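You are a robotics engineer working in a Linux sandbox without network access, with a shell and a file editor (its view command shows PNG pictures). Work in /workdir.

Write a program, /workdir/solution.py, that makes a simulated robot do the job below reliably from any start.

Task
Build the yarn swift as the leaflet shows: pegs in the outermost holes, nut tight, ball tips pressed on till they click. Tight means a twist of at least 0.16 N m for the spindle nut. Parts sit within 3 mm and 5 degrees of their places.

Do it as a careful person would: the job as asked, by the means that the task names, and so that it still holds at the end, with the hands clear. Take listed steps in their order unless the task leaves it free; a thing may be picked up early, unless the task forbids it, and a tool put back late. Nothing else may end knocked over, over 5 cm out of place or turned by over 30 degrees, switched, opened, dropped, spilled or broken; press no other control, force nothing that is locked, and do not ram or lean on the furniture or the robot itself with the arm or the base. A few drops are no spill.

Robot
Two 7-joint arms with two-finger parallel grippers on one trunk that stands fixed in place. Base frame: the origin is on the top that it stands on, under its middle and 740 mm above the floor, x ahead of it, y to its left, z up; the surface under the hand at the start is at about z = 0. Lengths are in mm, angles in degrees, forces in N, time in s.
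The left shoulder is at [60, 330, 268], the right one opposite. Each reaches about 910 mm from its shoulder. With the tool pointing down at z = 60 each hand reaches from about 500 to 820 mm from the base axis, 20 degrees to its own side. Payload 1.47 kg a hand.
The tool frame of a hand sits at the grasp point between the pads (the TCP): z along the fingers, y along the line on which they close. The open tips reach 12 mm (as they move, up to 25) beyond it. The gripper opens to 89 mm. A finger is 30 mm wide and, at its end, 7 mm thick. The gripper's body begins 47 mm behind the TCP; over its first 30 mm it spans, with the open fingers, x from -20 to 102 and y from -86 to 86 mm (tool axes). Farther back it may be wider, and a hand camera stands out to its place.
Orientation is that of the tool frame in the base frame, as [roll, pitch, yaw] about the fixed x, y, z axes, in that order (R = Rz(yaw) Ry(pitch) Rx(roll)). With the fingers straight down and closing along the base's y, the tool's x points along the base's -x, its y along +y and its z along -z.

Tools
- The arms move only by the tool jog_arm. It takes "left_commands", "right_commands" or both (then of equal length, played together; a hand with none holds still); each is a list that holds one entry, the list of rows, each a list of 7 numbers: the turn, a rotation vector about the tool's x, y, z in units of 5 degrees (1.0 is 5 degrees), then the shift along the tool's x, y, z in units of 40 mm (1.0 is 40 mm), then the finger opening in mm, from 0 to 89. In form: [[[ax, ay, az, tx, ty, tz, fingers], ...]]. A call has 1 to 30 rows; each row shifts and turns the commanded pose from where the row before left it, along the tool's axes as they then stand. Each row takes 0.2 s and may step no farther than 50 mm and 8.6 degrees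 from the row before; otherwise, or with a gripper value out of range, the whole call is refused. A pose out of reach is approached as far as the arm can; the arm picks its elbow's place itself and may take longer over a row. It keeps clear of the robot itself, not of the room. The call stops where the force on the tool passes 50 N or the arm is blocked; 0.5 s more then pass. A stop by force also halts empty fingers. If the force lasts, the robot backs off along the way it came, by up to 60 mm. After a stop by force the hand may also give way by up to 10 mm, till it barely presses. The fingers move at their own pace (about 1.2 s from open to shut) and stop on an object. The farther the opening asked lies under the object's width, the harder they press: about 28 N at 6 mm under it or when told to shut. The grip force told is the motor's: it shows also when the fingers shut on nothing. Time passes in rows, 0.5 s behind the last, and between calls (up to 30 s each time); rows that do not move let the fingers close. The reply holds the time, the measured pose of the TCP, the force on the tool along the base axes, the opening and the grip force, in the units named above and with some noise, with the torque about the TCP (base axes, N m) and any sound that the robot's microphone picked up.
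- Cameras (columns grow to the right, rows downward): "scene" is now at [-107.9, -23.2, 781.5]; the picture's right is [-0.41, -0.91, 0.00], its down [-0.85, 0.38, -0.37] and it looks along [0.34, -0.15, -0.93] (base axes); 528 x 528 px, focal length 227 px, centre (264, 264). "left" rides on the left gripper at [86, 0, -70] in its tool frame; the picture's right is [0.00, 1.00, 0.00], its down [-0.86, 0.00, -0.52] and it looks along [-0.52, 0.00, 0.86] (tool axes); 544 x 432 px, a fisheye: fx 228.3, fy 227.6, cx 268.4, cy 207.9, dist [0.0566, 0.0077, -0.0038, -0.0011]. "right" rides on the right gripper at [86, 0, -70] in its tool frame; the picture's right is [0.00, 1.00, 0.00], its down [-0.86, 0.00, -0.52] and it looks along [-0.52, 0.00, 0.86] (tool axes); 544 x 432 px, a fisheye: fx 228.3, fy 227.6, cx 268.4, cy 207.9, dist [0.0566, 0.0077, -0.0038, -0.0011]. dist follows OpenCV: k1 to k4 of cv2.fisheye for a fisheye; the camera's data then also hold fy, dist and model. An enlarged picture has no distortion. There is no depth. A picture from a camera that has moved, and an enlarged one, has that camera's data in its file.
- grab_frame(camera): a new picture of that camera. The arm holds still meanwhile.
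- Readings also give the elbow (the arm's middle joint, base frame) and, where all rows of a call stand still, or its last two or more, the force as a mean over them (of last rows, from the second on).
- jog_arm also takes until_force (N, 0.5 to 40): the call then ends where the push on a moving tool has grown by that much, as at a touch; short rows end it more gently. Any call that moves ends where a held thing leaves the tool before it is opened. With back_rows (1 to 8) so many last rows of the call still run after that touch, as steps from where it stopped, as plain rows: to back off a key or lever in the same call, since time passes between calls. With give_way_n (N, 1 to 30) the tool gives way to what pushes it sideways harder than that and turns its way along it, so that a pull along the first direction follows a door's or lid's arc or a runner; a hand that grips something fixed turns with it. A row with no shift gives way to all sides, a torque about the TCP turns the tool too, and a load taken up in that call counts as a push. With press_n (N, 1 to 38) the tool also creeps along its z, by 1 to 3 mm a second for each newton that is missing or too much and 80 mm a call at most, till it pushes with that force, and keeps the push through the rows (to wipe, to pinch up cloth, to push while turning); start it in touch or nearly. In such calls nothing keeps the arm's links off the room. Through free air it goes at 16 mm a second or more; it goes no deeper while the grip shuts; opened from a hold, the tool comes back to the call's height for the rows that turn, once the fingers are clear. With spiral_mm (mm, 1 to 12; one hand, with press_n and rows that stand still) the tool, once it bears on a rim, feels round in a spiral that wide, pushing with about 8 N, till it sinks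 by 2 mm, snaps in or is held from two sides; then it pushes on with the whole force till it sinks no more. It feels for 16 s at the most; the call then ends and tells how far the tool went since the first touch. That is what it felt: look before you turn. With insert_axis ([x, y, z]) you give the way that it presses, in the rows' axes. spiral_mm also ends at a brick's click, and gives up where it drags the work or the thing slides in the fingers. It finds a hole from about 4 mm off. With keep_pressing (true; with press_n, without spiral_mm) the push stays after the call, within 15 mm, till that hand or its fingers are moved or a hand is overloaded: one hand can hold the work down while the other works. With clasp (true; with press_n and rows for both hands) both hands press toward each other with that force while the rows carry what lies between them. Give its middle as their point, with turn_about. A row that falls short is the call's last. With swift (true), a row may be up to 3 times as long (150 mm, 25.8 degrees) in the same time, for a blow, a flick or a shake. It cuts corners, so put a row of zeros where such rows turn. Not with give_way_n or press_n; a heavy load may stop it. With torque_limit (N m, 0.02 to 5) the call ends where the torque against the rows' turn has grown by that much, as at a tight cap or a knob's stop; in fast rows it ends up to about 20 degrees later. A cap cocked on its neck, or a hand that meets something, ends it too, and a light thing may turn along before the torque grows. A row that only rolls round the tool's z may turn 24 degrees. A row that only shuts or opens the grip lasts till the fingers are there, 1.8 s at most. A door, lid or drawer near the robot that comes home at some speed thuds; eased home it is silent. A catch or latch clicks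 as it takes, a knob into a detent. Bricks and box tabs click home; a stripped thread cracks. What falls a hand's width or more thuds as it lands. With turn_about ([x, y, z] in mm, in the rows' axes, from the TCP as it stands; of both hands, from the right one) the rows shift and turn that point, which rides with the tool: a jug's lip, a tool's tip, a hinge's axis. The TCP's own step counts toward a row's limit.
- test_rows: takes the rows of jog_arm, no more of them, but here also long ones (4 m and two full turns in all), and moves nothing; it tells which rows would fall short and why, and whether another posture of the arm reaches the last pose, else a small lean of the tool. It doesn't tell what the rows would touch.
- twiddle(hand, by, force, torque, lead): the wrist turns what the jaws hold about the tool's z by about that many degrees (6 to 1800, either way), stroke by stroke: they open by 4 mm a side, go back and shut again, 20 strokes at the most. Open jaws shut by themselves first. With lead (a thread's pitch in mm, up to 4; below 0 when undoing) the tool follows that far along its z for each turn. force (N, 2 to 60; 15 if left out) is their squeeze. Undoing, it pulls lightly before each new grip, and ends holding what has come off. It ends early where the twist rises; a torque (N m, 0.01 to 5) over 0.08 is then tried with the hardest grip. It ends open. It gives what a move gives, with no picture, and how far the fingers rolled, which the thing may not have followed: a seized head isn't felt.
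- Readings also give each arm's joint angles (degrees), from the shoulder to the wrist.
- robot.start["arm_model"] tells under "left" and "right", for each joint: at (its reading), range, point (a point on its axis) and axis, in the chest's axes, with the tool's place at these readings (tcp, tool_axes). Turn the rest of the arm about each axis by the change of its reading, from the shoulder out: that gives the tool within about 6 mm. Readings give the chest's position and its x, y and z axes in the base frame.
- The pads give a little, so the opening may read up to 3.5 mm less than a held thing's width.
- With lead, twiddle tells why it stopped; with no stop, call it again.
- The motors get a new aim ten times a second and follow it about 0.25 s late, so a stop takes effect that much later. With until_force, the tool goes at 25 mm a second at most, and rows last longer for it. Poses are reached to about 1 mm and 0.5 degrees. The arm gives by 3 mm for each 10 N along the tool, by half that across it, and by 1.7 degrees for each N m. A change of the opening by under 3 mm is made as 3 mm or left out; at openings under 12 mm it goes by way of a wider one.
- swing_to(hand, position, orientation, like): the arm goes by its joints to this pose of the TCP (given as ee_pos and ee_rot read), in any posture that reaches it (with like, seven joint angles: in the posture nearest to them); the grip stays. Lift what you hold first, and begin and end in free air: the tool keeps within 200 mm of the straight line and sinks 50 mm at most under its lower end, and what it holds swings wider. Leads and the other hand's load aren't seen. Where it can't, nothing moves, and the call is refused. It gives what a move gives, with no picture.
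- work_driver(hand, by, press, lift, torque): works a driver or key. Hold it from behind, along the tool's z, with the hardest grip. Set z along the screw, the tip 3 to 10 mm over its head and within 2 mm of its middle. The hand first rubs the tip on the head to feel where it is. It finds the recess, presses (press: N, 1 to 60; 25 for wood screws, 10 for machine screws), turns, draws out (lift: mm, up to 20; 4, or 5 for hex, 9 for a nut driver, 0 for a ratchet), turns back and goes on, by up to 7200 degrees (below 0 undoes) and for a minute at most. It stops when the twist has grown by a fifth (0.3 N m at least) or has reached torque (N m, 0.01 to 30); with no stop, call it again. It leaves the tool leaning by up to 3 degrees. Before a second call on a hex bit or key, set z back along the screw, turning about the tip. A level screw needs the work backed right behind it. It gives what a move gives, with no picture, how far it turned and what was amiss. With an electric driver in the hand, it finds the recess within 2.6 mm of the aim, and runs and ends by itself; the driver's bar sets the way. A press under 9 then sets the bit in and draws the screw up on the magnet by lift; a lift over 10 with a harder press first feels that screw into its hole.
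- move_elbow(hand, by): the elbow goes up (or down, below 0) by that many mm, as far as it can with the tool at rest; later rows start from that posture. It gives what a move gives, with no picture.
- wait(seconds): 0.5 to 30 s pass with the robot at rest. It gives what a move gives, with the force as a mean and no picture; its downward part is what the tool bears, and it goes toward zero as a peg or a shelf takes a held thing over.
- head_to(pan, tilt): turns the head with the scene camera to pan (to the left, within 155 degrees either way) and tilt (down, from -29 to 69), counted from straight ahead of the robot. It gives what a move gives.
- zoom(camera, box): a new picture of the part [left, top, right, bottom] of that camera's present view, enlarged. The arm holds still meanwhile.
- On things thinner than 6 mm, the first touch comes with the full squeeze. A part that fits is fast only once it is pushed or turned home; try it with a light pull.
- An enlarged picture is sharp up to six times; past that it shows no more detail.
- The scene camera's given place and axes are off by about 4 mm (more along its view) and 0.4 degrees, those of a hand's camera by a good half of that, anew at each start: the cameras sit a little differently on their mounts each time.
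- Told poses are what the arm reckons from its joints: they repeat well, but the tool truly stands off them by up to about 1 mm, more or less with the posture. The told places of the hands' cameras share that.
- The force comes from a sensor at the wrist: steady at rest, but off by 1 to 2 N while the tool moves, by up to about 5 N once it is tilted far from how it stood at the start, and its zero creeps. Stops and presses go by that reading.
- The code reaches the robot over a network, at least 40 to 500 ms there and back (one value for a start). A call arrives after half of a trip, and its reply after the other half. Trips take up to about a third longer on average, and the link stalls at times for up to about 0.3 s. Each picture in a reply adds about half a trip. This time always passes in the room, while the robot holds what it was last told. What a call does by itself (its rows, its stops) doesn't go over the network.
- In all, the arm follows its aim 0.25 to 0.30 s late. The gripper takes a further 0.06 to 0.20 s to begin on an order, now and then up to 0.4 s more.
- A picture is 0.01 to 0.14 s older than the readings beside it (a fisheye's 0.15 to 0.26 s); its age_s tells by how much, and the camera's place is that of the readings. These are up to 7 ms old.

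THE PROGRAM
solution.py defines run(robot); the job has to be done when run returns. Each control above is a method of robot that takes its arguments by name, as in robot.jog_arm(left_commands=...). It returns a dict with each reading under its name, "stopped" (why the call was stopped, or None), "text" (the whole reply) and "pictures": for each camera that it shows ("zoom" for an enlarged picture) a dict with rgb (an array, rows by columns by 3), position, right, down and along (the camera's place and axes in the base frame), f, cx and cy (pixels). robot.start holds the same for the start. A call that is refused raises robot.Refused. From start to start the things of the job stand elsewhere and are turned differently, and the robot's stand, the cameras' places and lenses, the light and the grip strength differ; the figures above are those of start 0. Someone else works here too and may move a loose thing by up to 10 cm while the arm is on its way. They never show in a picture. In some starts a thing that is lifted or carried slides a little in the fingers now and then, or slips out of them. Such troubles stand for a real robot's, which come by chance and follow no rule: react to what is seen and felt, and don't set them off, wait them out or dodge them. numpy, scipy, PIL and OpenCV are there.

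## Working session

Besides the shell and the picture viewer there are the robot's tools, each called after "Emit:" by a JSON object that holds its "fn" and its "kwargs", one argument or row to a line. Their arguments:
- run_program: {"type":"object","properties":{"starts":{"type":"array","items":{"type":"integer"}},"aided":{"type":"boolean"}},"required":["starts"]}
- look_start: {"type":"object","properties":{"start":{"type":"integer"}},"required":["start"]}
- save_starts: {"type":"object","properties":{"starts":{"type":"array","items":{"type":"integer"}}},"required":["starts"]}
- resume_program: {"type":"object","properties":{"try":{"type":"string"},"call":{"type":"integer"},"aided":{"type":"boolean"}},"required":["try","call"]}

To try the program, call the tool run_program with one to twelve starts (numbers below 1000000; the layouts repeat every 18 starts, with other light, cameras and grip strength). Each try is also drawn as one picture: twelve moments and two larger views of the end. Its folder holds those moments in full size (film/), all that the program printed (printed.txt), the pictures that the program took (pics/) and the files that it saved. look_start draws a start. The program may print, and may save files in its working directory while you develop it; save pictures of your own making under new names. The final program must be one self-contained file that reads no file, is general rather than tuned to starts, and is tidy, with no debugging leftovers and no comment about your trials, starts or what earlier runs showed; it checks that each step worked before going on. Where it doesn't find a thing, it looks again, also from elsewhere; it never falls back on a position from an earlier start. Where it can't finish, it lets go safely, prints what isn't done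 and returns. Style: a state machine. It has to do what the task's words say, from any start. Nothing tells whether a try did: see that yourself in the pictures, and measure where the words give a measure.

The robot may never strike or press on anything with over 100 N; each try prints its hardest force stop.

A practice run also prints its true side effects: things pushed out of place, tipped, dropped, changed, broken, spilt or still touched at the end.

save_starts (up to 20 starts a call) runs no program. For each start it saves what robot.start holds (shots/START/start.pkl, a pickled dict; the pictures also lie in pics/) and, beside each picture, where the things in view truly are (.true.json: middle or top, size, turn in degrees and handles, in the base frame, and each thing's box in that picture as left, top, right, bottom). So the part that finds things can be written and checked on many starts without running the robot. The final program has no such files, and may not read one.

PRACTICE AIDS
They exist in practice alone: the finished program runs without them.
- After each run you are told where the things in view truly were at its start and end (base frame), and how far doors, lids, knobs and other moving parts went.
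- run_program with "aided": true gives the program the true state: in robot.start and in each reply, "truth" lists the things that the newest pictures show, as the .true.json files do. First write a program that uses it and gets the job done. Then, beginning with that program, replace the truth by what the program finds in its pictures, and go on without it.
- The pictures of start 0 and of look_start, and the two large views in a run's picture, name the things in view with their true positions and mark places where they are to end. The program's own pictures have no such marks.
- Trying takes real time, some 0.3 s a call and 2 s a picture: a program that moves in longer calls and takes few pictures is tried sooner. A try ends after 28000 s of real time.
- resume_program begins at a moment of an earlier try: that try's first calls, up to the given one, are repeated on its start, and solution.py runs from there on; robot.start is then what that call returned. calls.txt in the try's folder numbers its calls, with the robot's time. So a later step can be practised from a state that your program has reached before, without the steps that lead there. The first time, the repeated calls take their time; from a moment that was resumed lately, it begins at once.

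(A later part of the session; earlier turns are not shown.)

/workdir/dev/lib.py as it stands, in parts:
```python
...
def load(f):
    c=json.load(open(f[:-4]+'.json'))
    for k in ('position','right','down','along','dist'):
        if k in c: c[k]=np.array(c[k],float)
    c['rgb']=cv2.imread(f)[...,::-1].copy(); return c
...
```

```bash
cd /workdir && cat src/20_vision.py
```

```text
# ---------------------------------------------------------------- pictures

# Colours as log(R/G), log(G/B) and log(G) against the table's: (middle, spread).
COLOURS = {
    'table': ((0, 0, -.1), (.09, .09, .7)),
    'white': ((.17, .2, .7), (.08, .09, .3)),
    'paper': ((.2, .27, .45), (.08, .1, .35)),
    'pine': ((.32, .48, .5), (.09, .14, .3)),
    'walnut': ((.42, .32, -.3), (.12, .11, .45)),
    'oak': ((.4, .52, -.15), (.1, .13, .4)),
    'cherry': ((.68, .52, -.4), (.13, .18, .5)),
    'red': ((1.08, .24, -.7), (.22, .14, .6)),
    'brass': ((.45, 1.15, -.1), (.17, .35, .6)),
}
TO_TONES = np.array([[1, 0, 0], [-1, 1, 1], [0, -1, 0]], np.float32)


def sample(image, pixels):
    """The image at pixel places of any shape; NaN outside of it."""
    spots = pixels.reshape(-1, pixels.shape[-2], 2).astype(np.float32)
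    found = cv2.remap(image, spots, None, cv2.INTER_LINEAR, borderValue=(np.nan,) * 4)
    return found.reshape(pixels.shape[:-1] + image.shape[2:])


class Picture:
    """A pinhole picture, its camera's told pose and the correction of that pose."""

    def __init__(self, data, mount=np.eye(4)):
        axes = np.stack([data['right'], data['down'], data['along']], 1)
        self.told = frame(data['position'], Rot.from_matrix(axes).as_matrix())
        self.pose = self.told @ mount
        self.focal, self.centre = data['f'], np.array([data['cx'], data['cy']]) - .5
        self.rgb = np.asarray(data['rgb'], np.float32)

    def project(self, points):
        local = (points - place_of(self.pose)) @ self.pose[:3, :3]
        return self.focal * local[..., :2] / np.maximum(local[..., 2:], 1e-3) + self.centre

    def scale(self, point):
        """Pixels per mm at a point."""
        return self.focal / ((point - place_of(self.pose)) @ self.pose[:3, 2])

    def tones(self, blur):
        return np.log(cv2.GaussianBlur(self.rgb, (0, 0), blur) + 6) @ TO_TONES

    def table_tone(self):
        """The tone of the blue table top, which serves as the white balance."""
        tones = self.tones(2)[::4, ::4].reshape(-1, 3)
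        warmth = tones[:, 0] + tones[:, 1]
        return np.median(tones[warmth < np.percentile(warmth, 8) + .13], 0)

    def slopes(self, blur):
        """Structure tensor (xx, xy, yy) of the colour, with light and shade counting less."""
        image = np.log(cv2.GaussianBlur(self.rgb, (0, 0), blur) + 20) @ TO_TONES
        image *= np.float32([1, 1, .4]) * blur
        dy, dx = np.gradient(image, axis=(0, 1))
        return np.stack([(dx * dx).sum(2), (dx * dy).sum(2), (dy * dy).sum(2)], 2)


def likeness(tones, *colours):
    """How much each tone looks like one of the colours, from 0 to 1."""
    miss = np.min([np.sum(((tones - COLOURS[c][0]) / COLOURS[c][1]) ** 2, -1) for c in colours], 0)
    return np.nan_to_num(1 / (1 + (miss / 5) ** 3)).astype(np.float32)


# ---------------------------------------------------------------- finding things from afar

# Seen from above at a height: a rectangle, or a disc (no width), of some colours on the table.
Patch = namedtuple('Patch', 'colours height length width')
PATCHES = {
    'foot': Patch(('walnut',), 18, 300, 40),
    'arm': Patch(('pine',), 15, 440, 34),
    'rack': Patch(('oak', 'cherry'), 20, 232, 50),
    'leaflet': Patch(('paper',), 0, 420, 10),
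    'spacer': Patch(('cherry',), 20, 40, 0),
    'washer': Patch(('white',), 6, 32, 0),
    'nut': Patch(('brass',), 8, 26, 0),
    'ball': Patch(('red',), 12, 26, 0),
}
CELL = 2.5
Sighting = namedtuple('Sighting', 'score pose')


def patch_points(kind):
    """Sample points inside a thing's patch and around it."""
    _, _, length, width = PATCHES[kind]
    if not width:
        rim = flat(np.arange(0, 360, 22.5))[:, :2]
        return (np.vstack([rim * length * .27, rim * length * .38]),
                np.vstack([rim * (length * .62 + 4), rim * (length * .62 + 8)]))
    along = np.linspace(4 - length / 2, length / 2 - 4, 16)
    ends = [(s * (length / 2 + gap), 0) for s in (1, -1) for gap in (6, 9, 12, 16)]
    if kind == 'leaflet':
        return np.array([(x, 5) for x in along]), np.array([(x, -9) for x in along] + ends)
    inside = [(x, s * (width / 2 - 5)) for x in along for s in (1, -1)]
    return np.array(inside), np.array([(x, s * (width / 2 + 9)) for x in along for s in (1, -1)] + ends)


def sight(picture, kind, count):
    """The best places of a kind of thing in a picture from high up."""
    colours, height, length, width = PATCHES[kind]
    eye = place_of(picture.pose)
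    corner = np.array([-300., eye[1] - 700])
    cells = np.stack(np.meshgrid(np.arange(450), np.arange(560), indexing='ij'), -1)
    ground = np.dstack([corner + CELL * cells, np.full(cells.shape[:2], height)])
    tones = sample(picture.tones(.8), picture.project(ground)) - picture.table_tone()
    own = likeness(tones, *colours)
    around = likeness(tones, 'table', *(('cherry',) if kind == 'rack' else ()))
    inside, outside = patch_points(kind)

    def rate(spots, yaws):
        turns = upright((0, 0, 0), yaws)[:, :2, :2] / CELL
        means = [np.nan_to_num(sample(image, (spots[:, None] + points @ turns.transpose(0, 2, 1))[..., ::-1])).mean(1)
                 for image, points in ((own, inside), (around, outside))]
        return means[0] * means[1]

    step = 2 if width else 1
    seeds = np.argwhere(cv2.blur(own, (5, 5))[::step, ::step] > .25)[:30000] * step
    if not len(seeds):
        return []
    yaws = [0] if not width else np.arange(-140, -39, 3) if kind == 'leaflet' else np.arange(0, 180, 3)
    scores = np.array([rate(seeds, np.full(len(seeds), yaw)) for yaw in yaws])
    best, found = scores.max(0), []
    fine = np.stack(np.meshgrid(*[np.linspace(-3, 3, 13)] * 2, np.linspace(-3, 3, 13) if width else [0]), -1)
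    while len(found) < count and best.max() > .15:
        i = best.argmax()
        trials = fine.reshape(-1, 3) + [*seeds[i], yaws[scores[:, i].argmax()]]
        rates = rate(trials[:, :2], trials[:, 2])
        x, y, yaw = trials[rates >= rates.max() * .97].mean(0)
        pose = upright([*(corner + CELL * np.array([x, y])), 0], yaw)
        found.append(Sighting(float(rates.max()), pose))
        local = abs((seeds - [x, y]) * CELL @ pose[:2, :2])
        best[(local[:, 0] < length * .7) & (local[:, 1] < (width or length) * .7)] = 0
    return found


# ---------------------------------------------------------------- measuring from near by

def outline(solids, pose, eye):
    """Points on the edges that an eye sees of a body, and their directions, in its own frame."""
    eye = carry(inv(pose), eye)
    points, tangents = (np.vstack(v) for v in zip(*(e for s in solids for e in s.edges(eye))))
    rays = points[:, None] + unit(eye - points)[:, None] * np.geomspace(1.2, 110, 22)[:, None]
    seen = ~np.any([s.holds(rays).any(1) for s in solids], 0)
    return points[seen], tangents[seen]


def edge_strength(slopes, pixels, normals):
    xx, xy, yy = np.moveaxis(sample(slopes, pixels), -1, 0)
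    u, v = normals[..., 0], normals[..., 1]
    across = np.maximum(xx * u * u + 2 * xy * u * v + yy * v * v, 0)
    return np.sqrt(across) - np.sqrt(np.maximum(xx + yy - across, 0))


class Trace:
    """A body's outline in one picture, and the picture's edges next to it."""
    MARGIN = 6

    def __init__(self, picture, solids, pose):
        self.picture = picture
        points, tangents = outline(solids, pose, place_of(picture.pose))
        pixels = picture.project(carry(pose, points))
        inside = np.all((pixels > self.MARGIN) & (pixels < len(picture.rgb) - self.MARGIN), 1)
        self.points, self.pixels = points[inside], pixels[inside]
        ahead = picture.project(carry(pose, self.points + .1 * tangents[inside])) - self.pixels
        self.normals = unit(ahead[:, ::-1] * [1, -1])
        self.scale = picture.scale(carry(pose, self.points))

    def snap(self, slopes, span):
        """Takes for each point the strongest edge within span mm across the outline."""
        offsets = np.linspace(-span, span, 33)
        steps = self.normals[:, None] * (self.scale[:, None] * offsets)[..., None]
        strength = np.nan_to_num(edge_strength(slopes, self.pixels[:, None] + steps, self.normals[:, None]))
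        peaks = np.zeros_like(strength)
        middle = strength[:, 1:-1]
        peaks[:, 1:-1] = middle * ((middle >= strength[:, 2:]) & (middle >= strength[:, :-2]))
        rows, best = np.arange(len(peaks)), (peaks * (1 - .6 * (offsets / span) ** 2)).argmax(1)
        self.edges = self.pixels + steps[rows, best]
        self.weights = np.clip(peaks[rows, best] / .02 - .2, 0, 1)

    def misses(self, pose):
        pixels = self.picture.project(carry(pose, self.points))
        return np.sum((pixels - self.edges) * self.normals, 1) / self.scale


Fit = namedtuple('Fit', 'pose support traces')


def fit(pictures, solids, guess, spread, search):
    """Lays a body's outline on the edges in the pictures.

    spread tells how far the pose may be off, as shift and turn in the guess's own axes. The
    shifts up to search (by axis) are tried out first. support is the share of the outline found.
    """
    spread, six = np.array(spread, float), np.zeros(6)
    free = spread > 0
    traces = [Trace(p, solids, guess) for p in pictures]
    if min(len(t.points) for t in traces) < 12:
        return Fit(guess, 0., traces)
    step = max(.5, max(search) / 20)
    grid = np.stack(np.meshgrid(*[np.arange(-(s // step), s // step + 1) * step for s in search]), -1).reshape(-1, 3)
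    score = 0
    for t in traces:
        few = slice(None, None, 1 + len(t.points) // 250)
        pixels = t.picture.project(carry(guess, t.points[few] + grid[:, None]))
        blur = max(1.2, .8 * step * np.median(t.scale))
        strength = np.nan_to_num(edge_strength(t.picture.slopes(blur), pixels, t.normals[few]))
        score = score + (strength / (abs(strength) + .04)).mean(1)
    six[:3] = grid[np.argmax(score)]
    slopes = [p.slopes(1.5) for p in pictures]

    def pose_at(values):
        six[free] = values
        return guess @ nudge(six)

    def residuals(values):
        pose = pose_at(values)
        return np.concatenate([t.weights * t.misses(pose) for t in traces] + [.25 * values / spread[free]])

    pose = guess @ nudge(six)
    for span in (2.5, 1.6, 1., .7):
        traces = [Trace(p, solids, pose) for p in pictures]
        if min(len(t.points) for t in traces) < 12:
            return Fit(guess, 0., traces)
        for t, s in zip(traces, slopes):
            t.snap(s, span)
        pose = pose_at(least_squares(residuals, six[free], loss='cauchy', f_scale=span / 4, max_nfev=12).x)
    support = min(np.mean(t.weights * (abs(t.misses(pose)) < .5)) for t in traces)
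    return Fit(pose, float(support), traces)
```

```bash
cd /workdir && cat dev/base.py dev/kin.py dev/lib.py; cat tmp/det.py; cat dev/mont.py
```

```text
import builtins,functools
_log=open("log.txt","w"); print=functools.partial(builtins.print,file=_log,flush=True)
import math, time, pickle
import numpy as np
import cv2
from scipy.spatial.transform import Rotation as Rot

def rpy(a): return Rot.from_euler('xyz', a, degrees=True).as_matrix()
def down(yaw, tilt=0.0):
    """tool pointing down, camera side (tool x) toward heading yaw"""
    return Rot.from_euler('z', yaw, degrees=True).as_matrix() @ np.diag([1., -1, -1]) @ Rot.from_euler('y', tilt, degrees=True).as_matrix()
def pose(r, h): return np.array(r[h+'_ee_pos'], float), rpy(r[h+'_ee_rot'])
def row(p0, R0, p1, R1, w):
    return list(Rot.from_matrix(R0.T@R1).as_rotvec(degrees=True)/5) + list(R0.T@(p1-p0)/40) + [w]
def line(p0, R0, p1, R1, w, step=45, turn=8, n=None):
    p1=np.array(p1,float)
    rv = Rot.from_matrix(R0.T@R1).as_rotvec()
    n = n or max(1, math.ceil(np.linalg.norm(p1-p0)/step), math.ceil(np.degrees(np.linalg.norm(rv))/turn))
    ps = [(p0+(p1-p0)*k/n, R0@Rot.from_rotvec(rv*k/n).as_matrix()) for k in range(n+1)]
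    return [[float(x) for x in row(*ps[k], *ps[k+1], w)] for k in range(n)]

def project(c, P):
    d = np.asarray(P, float)-c['position']; x = d@c['right']; y = d@c['down']; z = d@c['along']
    if c.get('model') == 'fisheye':
        r = np.hypot(x, y)+1e-9; th = np.arctan2(r, z); k = c['dist']
        t = th*(1+k[0]*th**2+k[1]*th**4+k[2]*th**6+k[3]*th**8)
        return np.stack([c['f']*t*x/r+c['cx'], c['fy']*t*y/r+c['cy']], -1)
    return np.stack([c['f']*x/z+c['cx'], c['f']*y/z+c['cy']], -1)

class X:
    def __init__(s, robot):
        s.r = robot; s.last = robot.start; s.w = {'left': 89, 'right': 89}
        s.cam0 = {}
        for h in ('left', 'right'):
            p, R = pose(robot.start, h); c = robot.start['pictures'][h]
            s.cam0[h] = dict(c, position=R.T@(c['position']-p), **{k: R.T@c[k] for k in ('right', 'down', 'along')})
    def call(s, name, **k):
        t = time.time()
        o = getattr(s.r, name)(**k)
        if 'left_ee_pos' in o: s.last = o
        if not o['pictures']: print(name, {a: b for a, b in k.items() if 'commands' not in a and a not in('position','orientation')}, '%.1f' % (time.time()-t), o.get('stopped'), o.get('time_s'), end=' ')
        for l in o['text'].split('\n'):
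            if not l.startswith(('left','right','chest','head','time_s')) and 'times;' not in l and l.strip(): print('  TEXT',l)
        return o
    def show(s, h):
        print(h[0], *[s.last[h+k] for k in ('_ee_pos','_ee_rot','_contact_force','_ft_torque','_width','_finger_force','_joint angles')])
    def move(s, h, p1, R1=None, w=None, step=45, n=None, **k):
        p, R = pose(s.last, h)
        if w is not None: s.w[h] = w
        rows = line(p, R, p1, R if R1 is None else R1, s.w[h], step=step, n=n)
        o = s.call('jog_arm', **{h+'_commands': [rows]}, **k); s.show(h); return o
    def swing(s, h, p, R, **k):
        o = s.call('swing_to', hand=h, position=[float(x) for x in p], orientation=[float(x) for x in Rot.from_matrix(R).as_euler('xyz', degrees=True)], **k); s.show(h); return o
    def cam(s, h):
        p, R = pose(s.last, h); c = s.cam0[h]
        return dict(c, position=p+R@c['position'], **{k: R@c[k] for k in ('right', 'down', 'along')})
    def zoom(s, h, P, rad):
        c = s.cam(h); u = project(c, P); r = rad*c['f']/np.linalg.norm(np.array(P)-c['position'])
        return s.call('zoom', camera=h, box=[max(0,int(u[0]-r)), max(0,int(u[1]-r)), min(544,int(u[0]+r)), min(432,int(u[1]+r))])['pictures']['zoom']

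# ---------------------------------------------------------------- kinematics

UP = np.array([0., 0., 1.])


def unit(v):
    return v / np.maximum(np.linalg.norm(v, axis=-1, keepdims=True), 1e-9)


def wrap(deg, period=360.):
    return (deg + period / 2) % period - period / 2


def spin(deg):
    return Rot.from_euler('z', deg, degrees=True).as_matrix()


def flat(deg):
    """Level unit vector(s) at a heading."""
    a = np.radians(deg)
    return np.stack([np.cos(a), np.sin(a), np.zeros_like(a)], -1)


def heading_of(v):
    return np.degrees(np.arctan2(v[..., 1], v[..., 0]))


def downward(heading, lean=0.):
    """Tool axes: fingers down, camera toward heading, body leaning that way by lean."""
    heading, lean = np.broadcast_arrays(np.asarray(heading, float), np.radians(lean))
    ahead, c, s = flat(heading), np.cos(lean)[..., None], np.sin(lean)[..., None]
    return np.stack([ahead * c - UP * s, flat(heading - 90), -UP * c - ahead * s], -1)


class Chain:
    """One arm's joints, built from the model that the robot gives."""

    def __init__(self, model, chest):
        self.at = np.array(model['at'])
        self.limits = np.array(model['range'])
        self.points = np.array(model['point']) + chest
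        self.axes = unit(np.array(model['axis']))
        self.tcp = np.array(model['tcp']) + chest
        self.tool = Rot.from_matrix(np.array(model['tool_axes']).T).as_matrix()
        self.shoulder = self.points[0]
        points, axes, tcp, tool = (v[0] for v in self.forward(np.zeros((1, 7))))
        self.signs = np.sign([axes[0, 2], axes[4, 2], axes[6, 2]])
        self.upper, self.fore = points[3] - points[1], points[4] - points[3]
        self.wrist = tcp - points[4]

    def forward(self, q):
        """Joint points, joint axes, TCP and tool axes for rows of joint angles."""
        turn, shift = np.tile(np.eye(3), (len(q), 1, 1)), np.zeros((len(q), 3))
        points, axes = [], []
        for j in range(7):
            points.append(turn @ self.points[j] + shift)
            axes.append(turn @ self.axes[j])
            step = Rot.from_rotvec(np.outer(q[:, j] - self.at[j], self.axes[j]), degrees=True)
            turn = turn @ step.as_matrix()
            shift = points[-1] - turn @ self.points[j]
        return np.stack(points, 1), np.stack(axes, 1), turn @ self.tcp + shift, turn @ self.tool

    def inverse(self, tcp, tool):
        """Joint angles with the elbow upright for rows of poses, and which of them are in reach."""
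        tcp, tool = np.reshape(tcp, (-1, 3)), np.reshape(tool, (-1, 3, 3))
        z = tool[:, :, 2]
        upper, fore = np.linalg.norm(self.upper), np.linalg.norm(self.fore)
        hub = tcp - self.wrist[2] * z - self.shoulder
        out = unit(hub * [1, 1, 0])
        side = unit(out - z * np.sum(out * z, 1)[:, None])
        for _ in range(8):
            wrist = hub + self.wrist[0] * side
            radius = np.sum(wrist * out, 1)
            azimuth = heading_of(wrist * np.sign(radius)[:, None])
            span = np.linalg.norm(wrist, axis=1)
            rise = np.arctan2(np.hypot(wrist[:, 0], wrist[:, 1]) * np.sign(radius), wrist[:, 2])
            a, b = (np.arccos(np.clip((m * m + span ** 2 - n * n) / (2 * m * span), -1, 1))
                    for m, n in ((upper, fore), (fore, upper)))
            pitch = rise + b - math.atan2(self.fore[0], self.fore[2])
            axis = flat(azimuth) * np.sin(pitch)[:, None] + UP * np.cos(pitch)[:, None]
            normal = flat(azimuth + 90)
            hinge = np.cross(axis, z)
            hinge = unit(hinge * np.sign(np.sum(hinge * normal, 1))[:, None] + 1e-3 * normal)
            before, side = side, unit(np.cross(z, hinge))

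        def angle(start, end, about):
            return np.degrees(np.arctan2(np.sum(np.cross(start, end) * about, 1), np.sum(start * end, 1)))

        shoulder = np.degrees(rise - a - math.atan2(self.upper[0], self.upper[2]))
        q = np.stack([azimuth * self.signs[0], shoulder, 0 * azimuth, np.degrees(pitch) - shoulder,
                      angle(normal, hinge, axis) * self.signs[1], angle(axis, z, hinge),
                      angle(side, tool[:, :, 0], z) * self.signs[2]], 1)
        ok = (span < upper + fore - 8) & (span > 90) & (np.linalg.norm(side - before, axis=1) < .01)
        ok &= np.all((q > self.limits[:, 0] + 4) & (q < self.limits[:, 1] - 4), 1)
        return q, ok
import glob, json, sys, time, pickle, os
for _f in sorted(glob.glob('/workdir/src/*.py')): exec(compile(open(_f).read(), _f, 'exec'))
np.set_printoptions(precision=2, suppress=True, linewidth=160)
def load(f):
    c=json.load(open(f[:-4]+'.json'))
    for k in ('position','right','down','along','dist'):
        if k in c: c[k]=np.array(c[k],float)
    c['rgb']=cv2.imread(f)[...,::-1].copy(); return c
def pic(run,i,mount=np.eye(4)): return Picture(load(glob.glob(f'/workdir/runs/{run}*/pics/{i:03d}_*.png')[0]),mount)
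def draw(p,solids,pose,text=''):
    im=p.rgb.astype(np.uint8)[...,::-1].copy(); t=Trace(p,solids,pose)
    for u in t.pixels: cv2.circle(im,tuple(int(v*16) for v in u),22,(0,255,0),-1,cv2.LINE_AA,4)
    cv2.putText(im,text,(4,22),0,.7,(0,255,255),2); return im
def sheet(ims,cols,size,out='/workdir/tmp/a.png'):
    ims=[cv2.resize(i,(size,size*i.shape[0]//i.shape[1]),interpolation=cv2.INTER_AREA) for i in ims]
    ims+=[0*ims[0]]*(-len(ims)%cols)
    cv2.imwrite(out,np.vstack([np.hstack(ims[i:i+cols]) for i in range(0,len(ims),cols)]))
exec(open('dev/lib.py').read())
N=dict(foot=2,arm=2,rack=1,leaflet=1,spacer=1,washer=2,nut=1,ball=4)
out={}
for st in range(18):
    t=time.time()
    fs=sorted(glob.glob(glob.glob(f'runs/0[01][09]_start{st}')[0]+'/pics/*zoom.png'))[:3]
    ps=[Picture(load(f)) for f in fs]; s=f'{st}:'; out[st]={}
    for k,n in N.items():
        al=sorted([f for p in ps for f in sight(p,k,n+1)],key=lambda f:-f.score); keep=[]
        for f in al:
            if all(np.any(abs(carry(inv(g.pose),place_of(f.pose))[:2])>.7*np.array([PATCHES[k].length,PATCHES[k].width or PATCHES[k].length])) for g in keep): keep.append(f)
        s+=f' {k[:2]} '+' '.join('%d'%(100*f.score) for f in keep[:n])+('|%d'%(100*keep[n].score) if len(keep)>n else '')
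        out[st][k]=[f.pose for f in keep[:n]]
    print(s,'%.1f'%(time.time()-t))
pickle.dump(out,open('tmp/layouts.pkl','wb'))
import sys,glob,os
from PIL import Image, ImageDraw
# usage: mont.py rundir out cols size idx...
d,out,cols,size=sys.argv[1],sys.argv[2],int(sys.argv[3]),int(sys.argv[4])
fs=sorted(glob.glob(d+'/pics/*.png'))
sel=[]
for a in sys.argv[5:]:
    if '-' in a: lo,hi=map(int,a.split('-')); sel+=range(lo,hi+1)
    else: sel.append(int(a))
if sel: fs=[f for i in sel for f in fs if int(os.path.basename(f).split('_')[0])==i]
rows=(len(fs)+cols-1)//cols
W=Image.new('RGB',(size*cols,size*rows))
for i,f in enumerate(fs):
    im=Image.open(f).convert('RGB'); k=size/max(im.size); im=im.resize((int(im.size[0]*k),int(im.size[1]*k)),Image.LANCZOS)
    ImageDraw.Draw(im).text((3,3),os.path.basename(f)[:-4],fill=(255,255,0))
    W.paste(im,(size*(i%cols),size*(i//cols)))
W.save(out)
```

```bash
cd /workdir && cat dev/dimfit.py tmp/dims.py tmp/avg.py; python3 -c "
import pickle,numpy as np
np.set_printoptions(precision=0,suppress=True,linewidth=200)
L=pickle.load(open('tmp/layouts.pkl','rb'))
for s,d in L.items():
    print(s, ' | '.join(k[:2]+' '+' '.join('(%d,%d'%(p[0,3],p[1,3])+(',%d)'%np.degrees(np.arctan2(p[1,0],p[0,0])) if k in('foot','arm','rack','leaflet') else ')') for p in v) for k,v in d.items()))
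"; python3 -c "
import pickle
s=pickle.load(open('/workdir/shots/0/start.pkl','rb')); print(s.keys()); print(s['arm_model']); print({k:(v if k!='rgb' else v.shape) for k,v in s['pictures']['left'].items()})"
```

```text
from scipy.spatial import cKDTree
def dimfit(items,run,iters=6,mount=None,fixmount=False):
    """items: (factory, picture ids, (x,y,z,yaw), free-yaw, free-z)"""
    mount=np.zeros(6) if mount is None else np.array(mount,float); dims=[np.array(i[0].__defaults__,float) for i in items]; pos=[np.array(i[2],float) for i in items]
    PS={i:pic(run,i) for it in items for i in it[1]}
    def unpack(v):
        m=v[:6]; k=6; D=[];Q=[]
        for d in dims: D.append(v[k:k+len(d)]); k+=len(d); Q.append(v[k:k+4]); k+=4
        return m,D,Q
    prior=np.concatenate([[1e3]*6 if fixmount else [.1]*3+[2]*3]+[[.3]*len(d)+[.01,.01,.01 if 'z' in it[3] else 1e3,.01 if 'w' in it[3] else 1e3] for d,it in zip(dims,items)])
    vv=np.concatenate([mount]+[np.r_[d,p] for d,p in zip(dims,pos)])
    for it in range(iters):
        T=[]
        for item,d,p in zip(items,dims,pos):
            for i in item[1]:
                P=PS[i]; P.pose=P.told@nudge(mount); r=fit([P],item[0](*d),upright(p[:3],p[3]),[5,5,0,0,0,0],(7,7,0) if it==0 else (2,2,0)); t=r.traces[0]; t.snap(P.slopes(1.5),1.5 if it<3 else .7); T.append((P,t))
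        def res(v):
            m,D,Q=unpack(v); out=[]; k=0
            for item,d,p in zip(items,D,Q):
                for i in item[1]:
                    P,t=T[k]; k+=1; P.pose=P.told@nudge(m); X=upright(p[:3],p[3]); eye=carry(inv(X),place_of(P.pose))
                    pts,tg=(np.vstack(a) for a in zip(*(e for s in item[0](*d) for e in s.edges(eye))))
                    _,j=cKDTree(pts).query(t.points); pts,tg=pts[j],tg[j]
                    u=P.project(carry(X,pts)); n=unit((P.project(carry(X,pts+.1*tg))-u)[:,::-1]*[1,-1]); n*=np.sign(np.sum(n*t.normals,1))[:,None]
                    out.append(t.weights*np.sum((u-t.edges)*n,1)/t.scale)
            return np.concatenate(out)
        v=np.concatenate([mount]+[np.r_[d,p] for d,p in zip(dims,pos)])
        for _ in range(2):
            r=res(v); J=np.stack([(res(v+1e-3*e)-r)/1e-3 for e in np.eye(len(v))],1); J=np.clip(J,-6,6); w=1/(1+(r/(3 if it==0 else .4))**2)
            v=v-np.linalg.solve(J.T@(w[:,None]*J)+np.diag(prior**2),J.T@(w*r)+prior**2*(v-vv))
        mount,dims,pos=unpack(v)
    print('mount',mount); ims=[]
    for item,d,p in zip(items,dims,pos):
        f=item[0]; print(f.__name__,dict(zip(f.__code__.co_varnames,d.round(2).tolist())),p)
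        for i in item[1]:
            P=PS[i]; P.pose=P.told@nudge(mount); r=fit([P],f(*d),upright(p[:3],p[3]),[5,5,0,0,0,0],(2,2,0)); print('   ',i,place_of(r.pose)-p[:3],round(r.support,2),end=''); ims.append(draw(P,f(*d),r.pose))
        print()
    return ims
exec(open('dev/lib.py').read()); exec(open('dev/dimfit.py').read())
def washer(r=16,h=6,rh=4.5): return [Drum(0,r,h-.7,r),Drum(h-.7,r,h,r-.7,'top'),Bore(0,h,rh+1),Bore(0,h-1,rh)]
def spacer(rb=22,rt=17.5,h=38,rh=4.5): return [Drum(0,rb,h-1.5,rt),Drum(h-1.5,rt,h,rt-1.5,'top'),Bore(0,h,rh+1),Bore(0,h-1,rh)]
def ball(r=13.5,z=11): return [Globe(z,r)]
def peg(rc=14,hc=4,rs=7,hs=88,rt=4.1,ht=98,rf=3.1): return [Drum(0,rc,hc,rc),Drum(hc,rs,hs,rs),Drum(hs,rt,ht-2,rt,'none'),Drum(ht-2,rt,ht,rf,'top')]
def spin(r=4.3,h=116,rf=3.1): return [Drum(h-20,r,h-1.5,r,'top'),Drum(h-1.5,r,h,rf,'top')]
sheet(dimfit([(washer,[13,18,23],(276.5,-200,0,0),''),(spacer,[14,19,24],(356.6,-214,0,0),''),(ball,[15,20,25],(263,-127,0,0),''),(peg,[27,28,32],(353,8,22,0),'z'),(spin,[64,68],(250.4,233.6,0,0),'')],'008'),5,380)
exec(open('dev/lib.py').read())
L=pickle.load(open('tmp/layouts.pkl','rb'))
rows=[]
G=np.stack(np.meshgrid(np.arange(-240,240,.5),np.arange(-40,40,.5)),-1)
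acc={}
for st in range(18):
    fs=sorted(glob.glob(glob.glob(f'runs/0[01][09]_start{st}')[0]+'/pics/*zoom.png'))[:3]
    ps=[Picture(load(f)) for f in fs]
    print(st,*[f"{k[:2]}"+' '.join('(%d,%d,%d)'%(*place_of(p)[:2],wrap(yaw_of(p),180)) if PATCHES[k].width else '(%d,%d)'%tuple(place_of(p)[:2]) for p in v) for k,v in L[st].items()])
    for k,z in (('rack',22),('arm',18),('foot',22)):
        for i,X in enumerate(sorted(L[st][k],key=lambda X:X[1,3])):
            p=min(ps,key=lambda p:abs(p.pose[1,3]-X[1,3]))
            im=sample(p.rgb,p.project(carry(X,np.dstack([G,0*G[...,0]+z]))))
            acc.setdefault((k,i),[]).extend([im,im[::-1,::-1]])
ims=[np.nanmedian(v,0).astype(np.uint8)[...,::-1].copy() for v in acc.values()]
for im in ims:
    for x in range(0,240,20): cv2.line(im,(480+2*x,70 if x%100==0 else 76),(480+2*x,84),(0,255,0))
    for y in (20,25,30): cv2.line(im,(440,80+2*y),(450,80+2*y),(0,255,0))
cv2.imwrite('tmp/a.png',np.vstack(ims))
0 fo (245,241,1) (224,-233,112) | ar (307,74,174) (214,156,1) | ra (143,-472,170) | le (486,-308,-76) | sp (347,-566) | wa (228,-661) (99,-671) | nu (143,-726) | ba (281,-564) (157,-554) (126,-620) (48,-608)
1 fo (240,235,103) (126,752,171) | ar (214,647,175) (268,550,8) | ra (255,4,6) | le (436,245,-80) | sp (339,-149) | wa (251,-159) (124,-155) | nu (13,-146) | ba (383,-62) (225,-70) (109,-88) (83,-6)
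2 fo (294,132,162) (224,-281,96) | ar (296,31,1) (321,-63,4) | ra (178,-500,8) | le (462,-371,-79) | sp (333,-760) | wa (262,-763) (225,-634) | nu (77,-805) | ba (350,-650) (276,-583) (207,-735) (7,-590)
3 fo (226,747,173) (244,296,108) | ar (292,629,4) (270,554,0) | ra (183,69,13) | le (476,272,-79) | sp (290,-211) | wa (170,-195) (115,-177) | nu (28,-177) | ba (377,-94) (238,-38) (188,-38) (82,-99)
4 fo (214,104,177) (233,-298,87) | ar (288,37,0) (284,-39,177) | ra (114,-563,145) | le (427,-320,-85) | sp (356,-775) | wa (207,-786) (42,-722) | nu (84,-787) | ba (411,-669) (247,-640) (171,-690) (-12,-694)
5 fo (222,750,168) (199,287,72) | ar (207,656,0) (190,551,8) | ra (192,91,2) | le (511,298,-89) | sp (278,-24) | wa (211,-157) (123,-185) | nu (58,-141) | ba (398,21) (145,8) (183,-44) (96,28)
6 fo (286,130,12) (204,-303,97) | ar (307,19,178) (284,-78,8) | ra (228,-568,171) | le (427,-385,-73) | sp (354,-739) | wa (252,-788) (73,-764) | nu (163,-811) | ba (180,-716) (246,-662) (73,-666) (45,-580)
7 fo (157,121,0) (249,-316,76) | ar (326,28,172) (196,-123,-1) | ra (109,-509,0) | le (484,-278,-102) | sp (345,-626) | wa (191,-774) (27,-643) | nu (198,-836) | ba (276,-612) (191,-601) (162,-659) (161,-714)
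8 fo (247,733,17) (225,294,89) | ar (246,621,0) (313,542,174) | ra (265,15,7) | le (441,195,-86) | sp (326,-190) | wa (216,-191) (148,-147) | nu (140,-213) | ba (371,-89) (228,-83) (47,-68) (78,-5)
9 fo (200,715,0) (183,305,79) | ar (293,638,5) (332,520,3) | ra (241,83,170) | le (483,191,-80) | sp (342,-49) | wa (204,-171) (111,-137) | nu (192,-47) | ba (312,-120) (110,-83) (148,-37) (87,-31)
10 fo (171,654,1) (179,188,81) | ar (251,455,3) (196,555,-1) | ra (294,-24,2) | le (491,154,-88) | sp (335,-275) | wa (48,-219) (227,-279) | nu (35,-122) | ba (206,-136) (271,-107) (166,-201) (126,-92)
11 fo (183,764,166) (230,326,113) | ar (201,657,3) (209,542,8) | ra (212,78,152) | le (439,244,-110) | sp (281,-182) | wa (74,-187) (151,-178) | nu (15,-168) | ba (221,-39) (211,-112) (107,-49) (22,-85)
12 fo (229,237,4) (245,-251,64) | ar (275,138,176) (343,20,166) | ra (141,-502,167) | le (411,-306,-95) | sp (297,-668) | wa (234,-645) (106,-663) | nu (10,-606) | ba (391,-570) (333,-571) (147,-586) (64,-605)
13 fo (166,716,6) (225,252,75) | ar (204,605,2) (213,522,4) | ra (212,-55,8) | le (442,202,-94) | sp (298,-252) | wa (195,-263) (223,-202) | nu (-9,-227) | ba (287,-143) (206,-135) (151,-179) (57,-69)
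14 fo (193,314,84) (167,737,176) | ar (336,645,175) (193,540,5) | ra (221,58,6) | le (444,169,-89) | sp (304,-188) | wa (233,-207) (216,-141) | nu (187,-43) | ba (313,-17) (258,-25) (83,-53) (162,-120)
15 fo (219,151,15) (211,-346,83) | ar (278,50,-1) (277,-54,177) | ra (191,-578,0) | le (464,-303,-109) | sp (379,-767) | wa (245,-782) (118,-749) | nu (0,-777) | ba (222,-634) (118,-694) (412,-691) (26,-567)
16 fo (258,243,6) (239,-235,107) | ar (255,89,0) (195,156,2) | ra (291,-493,9) | le (493,-166,-94) | sp (350,-631) | wa (112,-663) (255,-678) | nu (13,-560) | ba (186,-586) (344,-570) (120,-589) (71,-584)
17 fo (250,227,96) (152,705,11) | ar (212,575,6) (188,460,11) | ra (266,-30,21) | le (490,151,-81) | sp (356,-212) | wa (277,-198) (149,-239) | nu (-9,-171) | ba (264,-126) (211,-161) (96,-92) (42,-87)
dict_keys(['stopped', 'text', 'time_s', 'left_ee_pos', 'left_ee_rot', 'left_contact_force', 'left_ft_torque', 'left_width', 'left_finger_force', 'left_joint angles', 'left_elbow', 'right_ee_pos', 'right_ee_rot', 'right_contact_force', 'right_ft_torque', 'right_width', 'right_finger_force', 'right_joint angles', 'right_elbow', 'chest position', 'chest axes', 'head pan, tilt', 'pictures', 'arm_model'])
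{'left': {'at': [46.71, 8.17, 5.29, 94.28, -0.75, 77.55, -127.92], 'range': [[-175.0, 175.0], [-116.0, 118.0], [-175.0, 175.0], [-3.0, 181.0], [-175.0, 175.0], [-95.0, 178.0], [-175.0, 175.0]], 'point': [[60.0, 330.0, 0.0], [60.0, 330.0, 0.0], [88.5, 299.7, 290.1], [120.5, 258.7, 282.6], [336.9, -17.8, 284.7], [336.9, -17.8, 284.7], [383.6, -77.9, 187.8]], 'axis': [[0.0, 0.0, -1.0], [0.7279, 0.6857, 0.0], [-0.0974, 0.1034, -0.9899], [0.7874, 0.6163, -0.0131], [-0.5997, 0.7708, 0.2149], [0.7892, 0.6141, -0.0003], [-0.0001, 0.0007, 1.0]], 'slides': [False, False, False, False, False, False, False], 'tcp': [383.7, -78.0, 38.0], 'tool_axes': [[-1.0, 0.0007, -0.0001], [0.0007, 1.0, -0.0007], [0.0001, -0.0007, -1.0]]}, 'right': {'at': [-87.48, -15.16, -1.13, 114.28, -0.3, 80.89, 91.46], 'range': [[-175.0, 175.0], [-116.0, 118.0], [-175.0, 175.0], [-3.0, 181.0], [-175.0, 175.0], [-95.0, 178.0], [-175.0, 175.0]], 'point': [[60.0, -330.0, 0.0], [60.0, -330.0, 0.0], [56.6, -253.4, 282.8], [57.8, -304.1, 296.6], [66.5, -654.5, 318.8], [66.5, -654.5, 318.8], [68.4, -730.4, 221.8]], 'axis': [[0.0, 0.0, 1.0], [0.999, 0.044, 0.0], [-0.0115, 0.2613, 0.9652], [0.9997, 0.025, 0.0052], [0.0255, -0.987, -0.1585], [0.9997, 0.0258, -0.0001], [-0.0001, 0.0001, -1.0]], 'slides': [False, False, False, False, False, False, False], 'tcp': [68.4, -730.4, 72.0], 'tool_axes': [[-1.0, -0.0003, 0.0001], [-0.0003, 1.0, 0.0001], [-0.0001, 0.0001, -1.0]]}}
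{'position': array([298.2, -78.3, 375.6]), 'right': array([ 3.0e-04,  1.0e+00, -1.2e-03]), 'down': array([8.556e-01, 4.000e-04, 5.175e-01]), 'along': array([ 0.5175, -0.0011, -0.8556]), 'f': 228.3, 'cx': 268.4, 'cy': 207.9, 'fy': 227.6, 'dist': array([ 0.0566,  0.0077, -0.0038, -0.0011]), 'model': 'fisheye', 'age_s': 0.175, 'rgb': (432, 544, 3)}
```

View /workdir/start0/pics/000_scene.png

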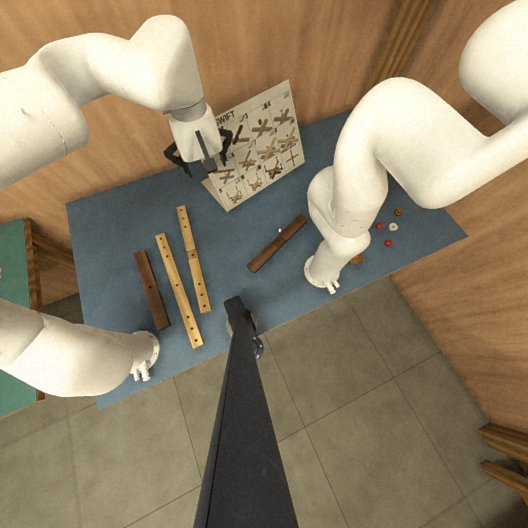

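View /workdir/tmp/m0.png

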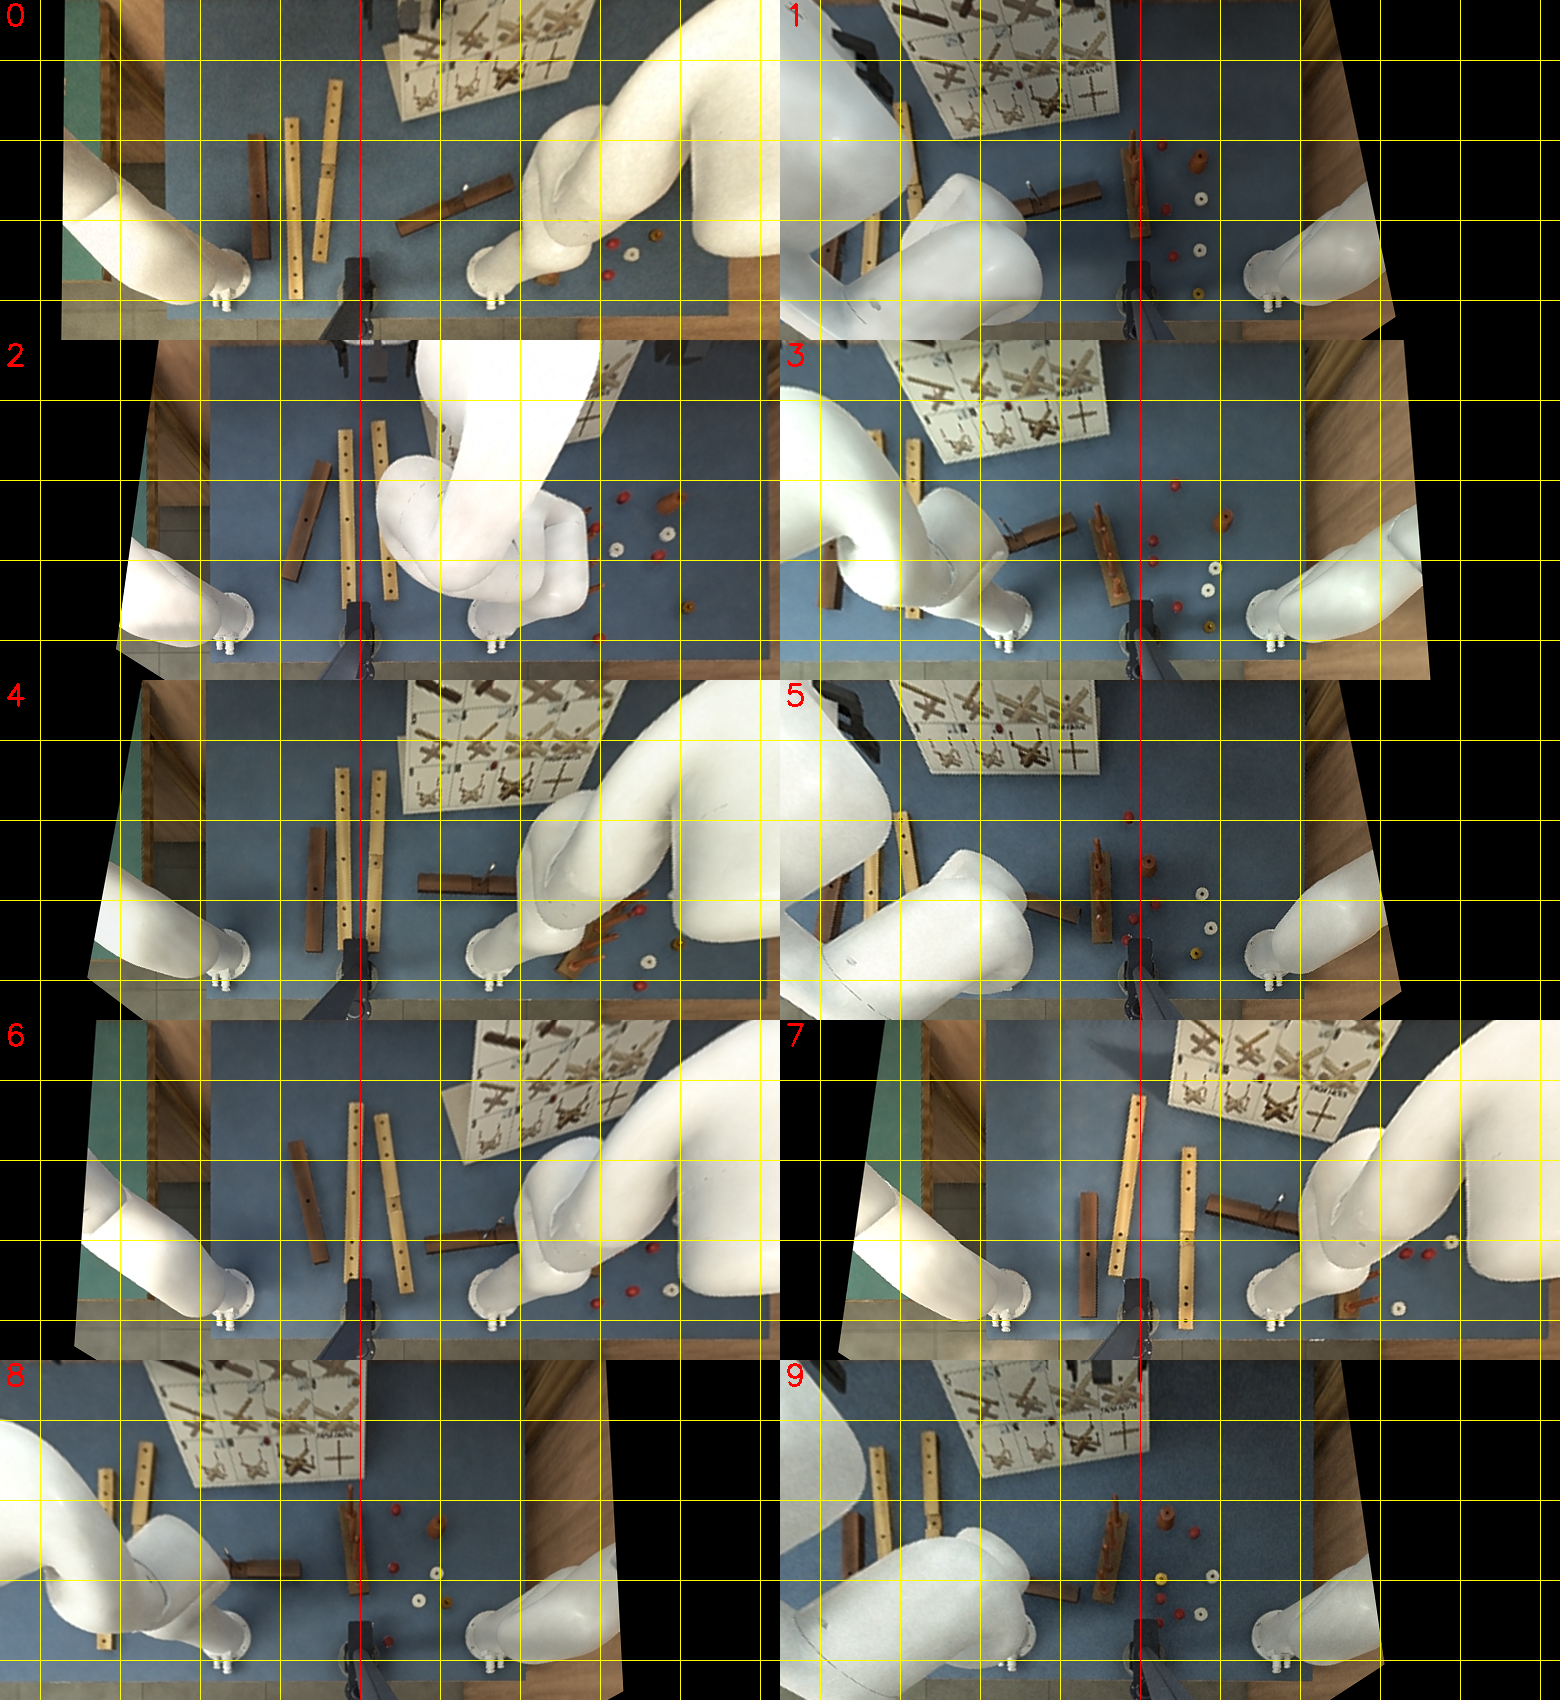

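```bash
cd /workdir && ls runs/003_start0/pics runs/004_start17/pics runs/008_start17/pics | grep png | tr '\n' ' '; python3 dev/mont.py runs/008_start17 tmp/a.png 9 200; python3 dev/mont.py runs/004_start17 tmp/b.png 6 280; cat runs/012_start12/log.txt | head -60
```

```text
000_left.png 000_right.png 000_scene.png 001_zoom.png 002_zoom.png 003_zoom.png 000_left.png 000_right.png 000_scene.png 001_zoom.png 002_zoom.png 003_zoom.png 004_zoom.png 005_zoom.png 006_zoom.png 007_zoom.png 008_zoom.png 009_zoom.png 010_zoom.png 000_left.png 000_right.png 000_scene.png 013_zoom.png 014_zoom.png 015_zoom.png 018_zoom.png 019_zoom.png 020_zoom.png 023_zoom.png 024_zoom.png 025_zoom.png 027_zoom.png 028_zoom.png 031_zoom.png 032_zoom.png 035_zoom.png 038_zoom.png 041_zoom.png 043_zoom.png 064_zoom.png 065_zoom.png 068_zoom.png 069_zoom.png 070_right.png 074_zoom.png 075_zoom.png 076_zoom.png 079_zoom.png 080_zoom.png 081_zoom.png 083_zoom.png 084_zoom.png 087_zoom.png 088_zoom.png 090_left.png swing_to {'hand': 'left', 'like': [-0.0, -39.1, 0.0, 116.9, -0.0, 102.2, -0.0]} 2.4 None 3.4 l [309.9, 329.9, 429.3] [179.8, -0.2, 0.2] [0.0, 0.1, 0.2] [-0.01, 0.0, -0.01] 88.9 0.0 [-1.2, -39.4, 0.5, 117.2, 0.5, 102.0, -0.4]
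swing_to {'hand': 'right', 'like': [46.5, -38.5, 0.0, 155.0, 0.0, 63.5, 46.5]} 2.3 None 6.7 r [249.5, -130.0, 200.2] [-179.9, -0.2, 0.0] [-0.3, 0.2, -0.4] [-0.04, -0.05, -0.02] 88.9 0.0 [44.8, -38.8, 1.7, 155.1, 1.1, 63.5, 45.6]
swing_to {'hand': 'left', 'like': [-22.5, -56.4, 0.0, 166.0, 49.5, 95.8, 61.0]} 1.4 None 8.7 l [250.0, 200.4, 260.0] [-179.8, 55.2, 90.4] [0.0, 0.1, 0.0] [-0.01, 0.0, 0.02] 88.9 0.0 [-21.8, -56.5, -0.7, 166.2, 49.3, 95.4, 61.6]
jog_arm {} 2.0 None 12.0 r [250.0, -130.2, 200.3] [-179.9, -0.1, -0.1] [-0.4, 0.2, -0.4] [-0.03, -0.08, -0.03] 13.5 0.2 [44.7, -38.8, 1.6, 155.1, 1.1, 63.5, 45.5]
swing_to {'hand': 'right', 'like': [46.5, -38.5, 0.0, 155.0, 0.0, 63.5, -43.5]} 1.8 None 14.5 r [250.1, -130.1, 199.9] [179.9, 0.1, 90.1] [-0.6, -0.1, 0.1] [0.02, -0.11, -0.02] 13.5 0.2 [46.2, -38.5, 0.4, 155.0, 0.1, 63.5, -43.7]
  TEXT taken
```

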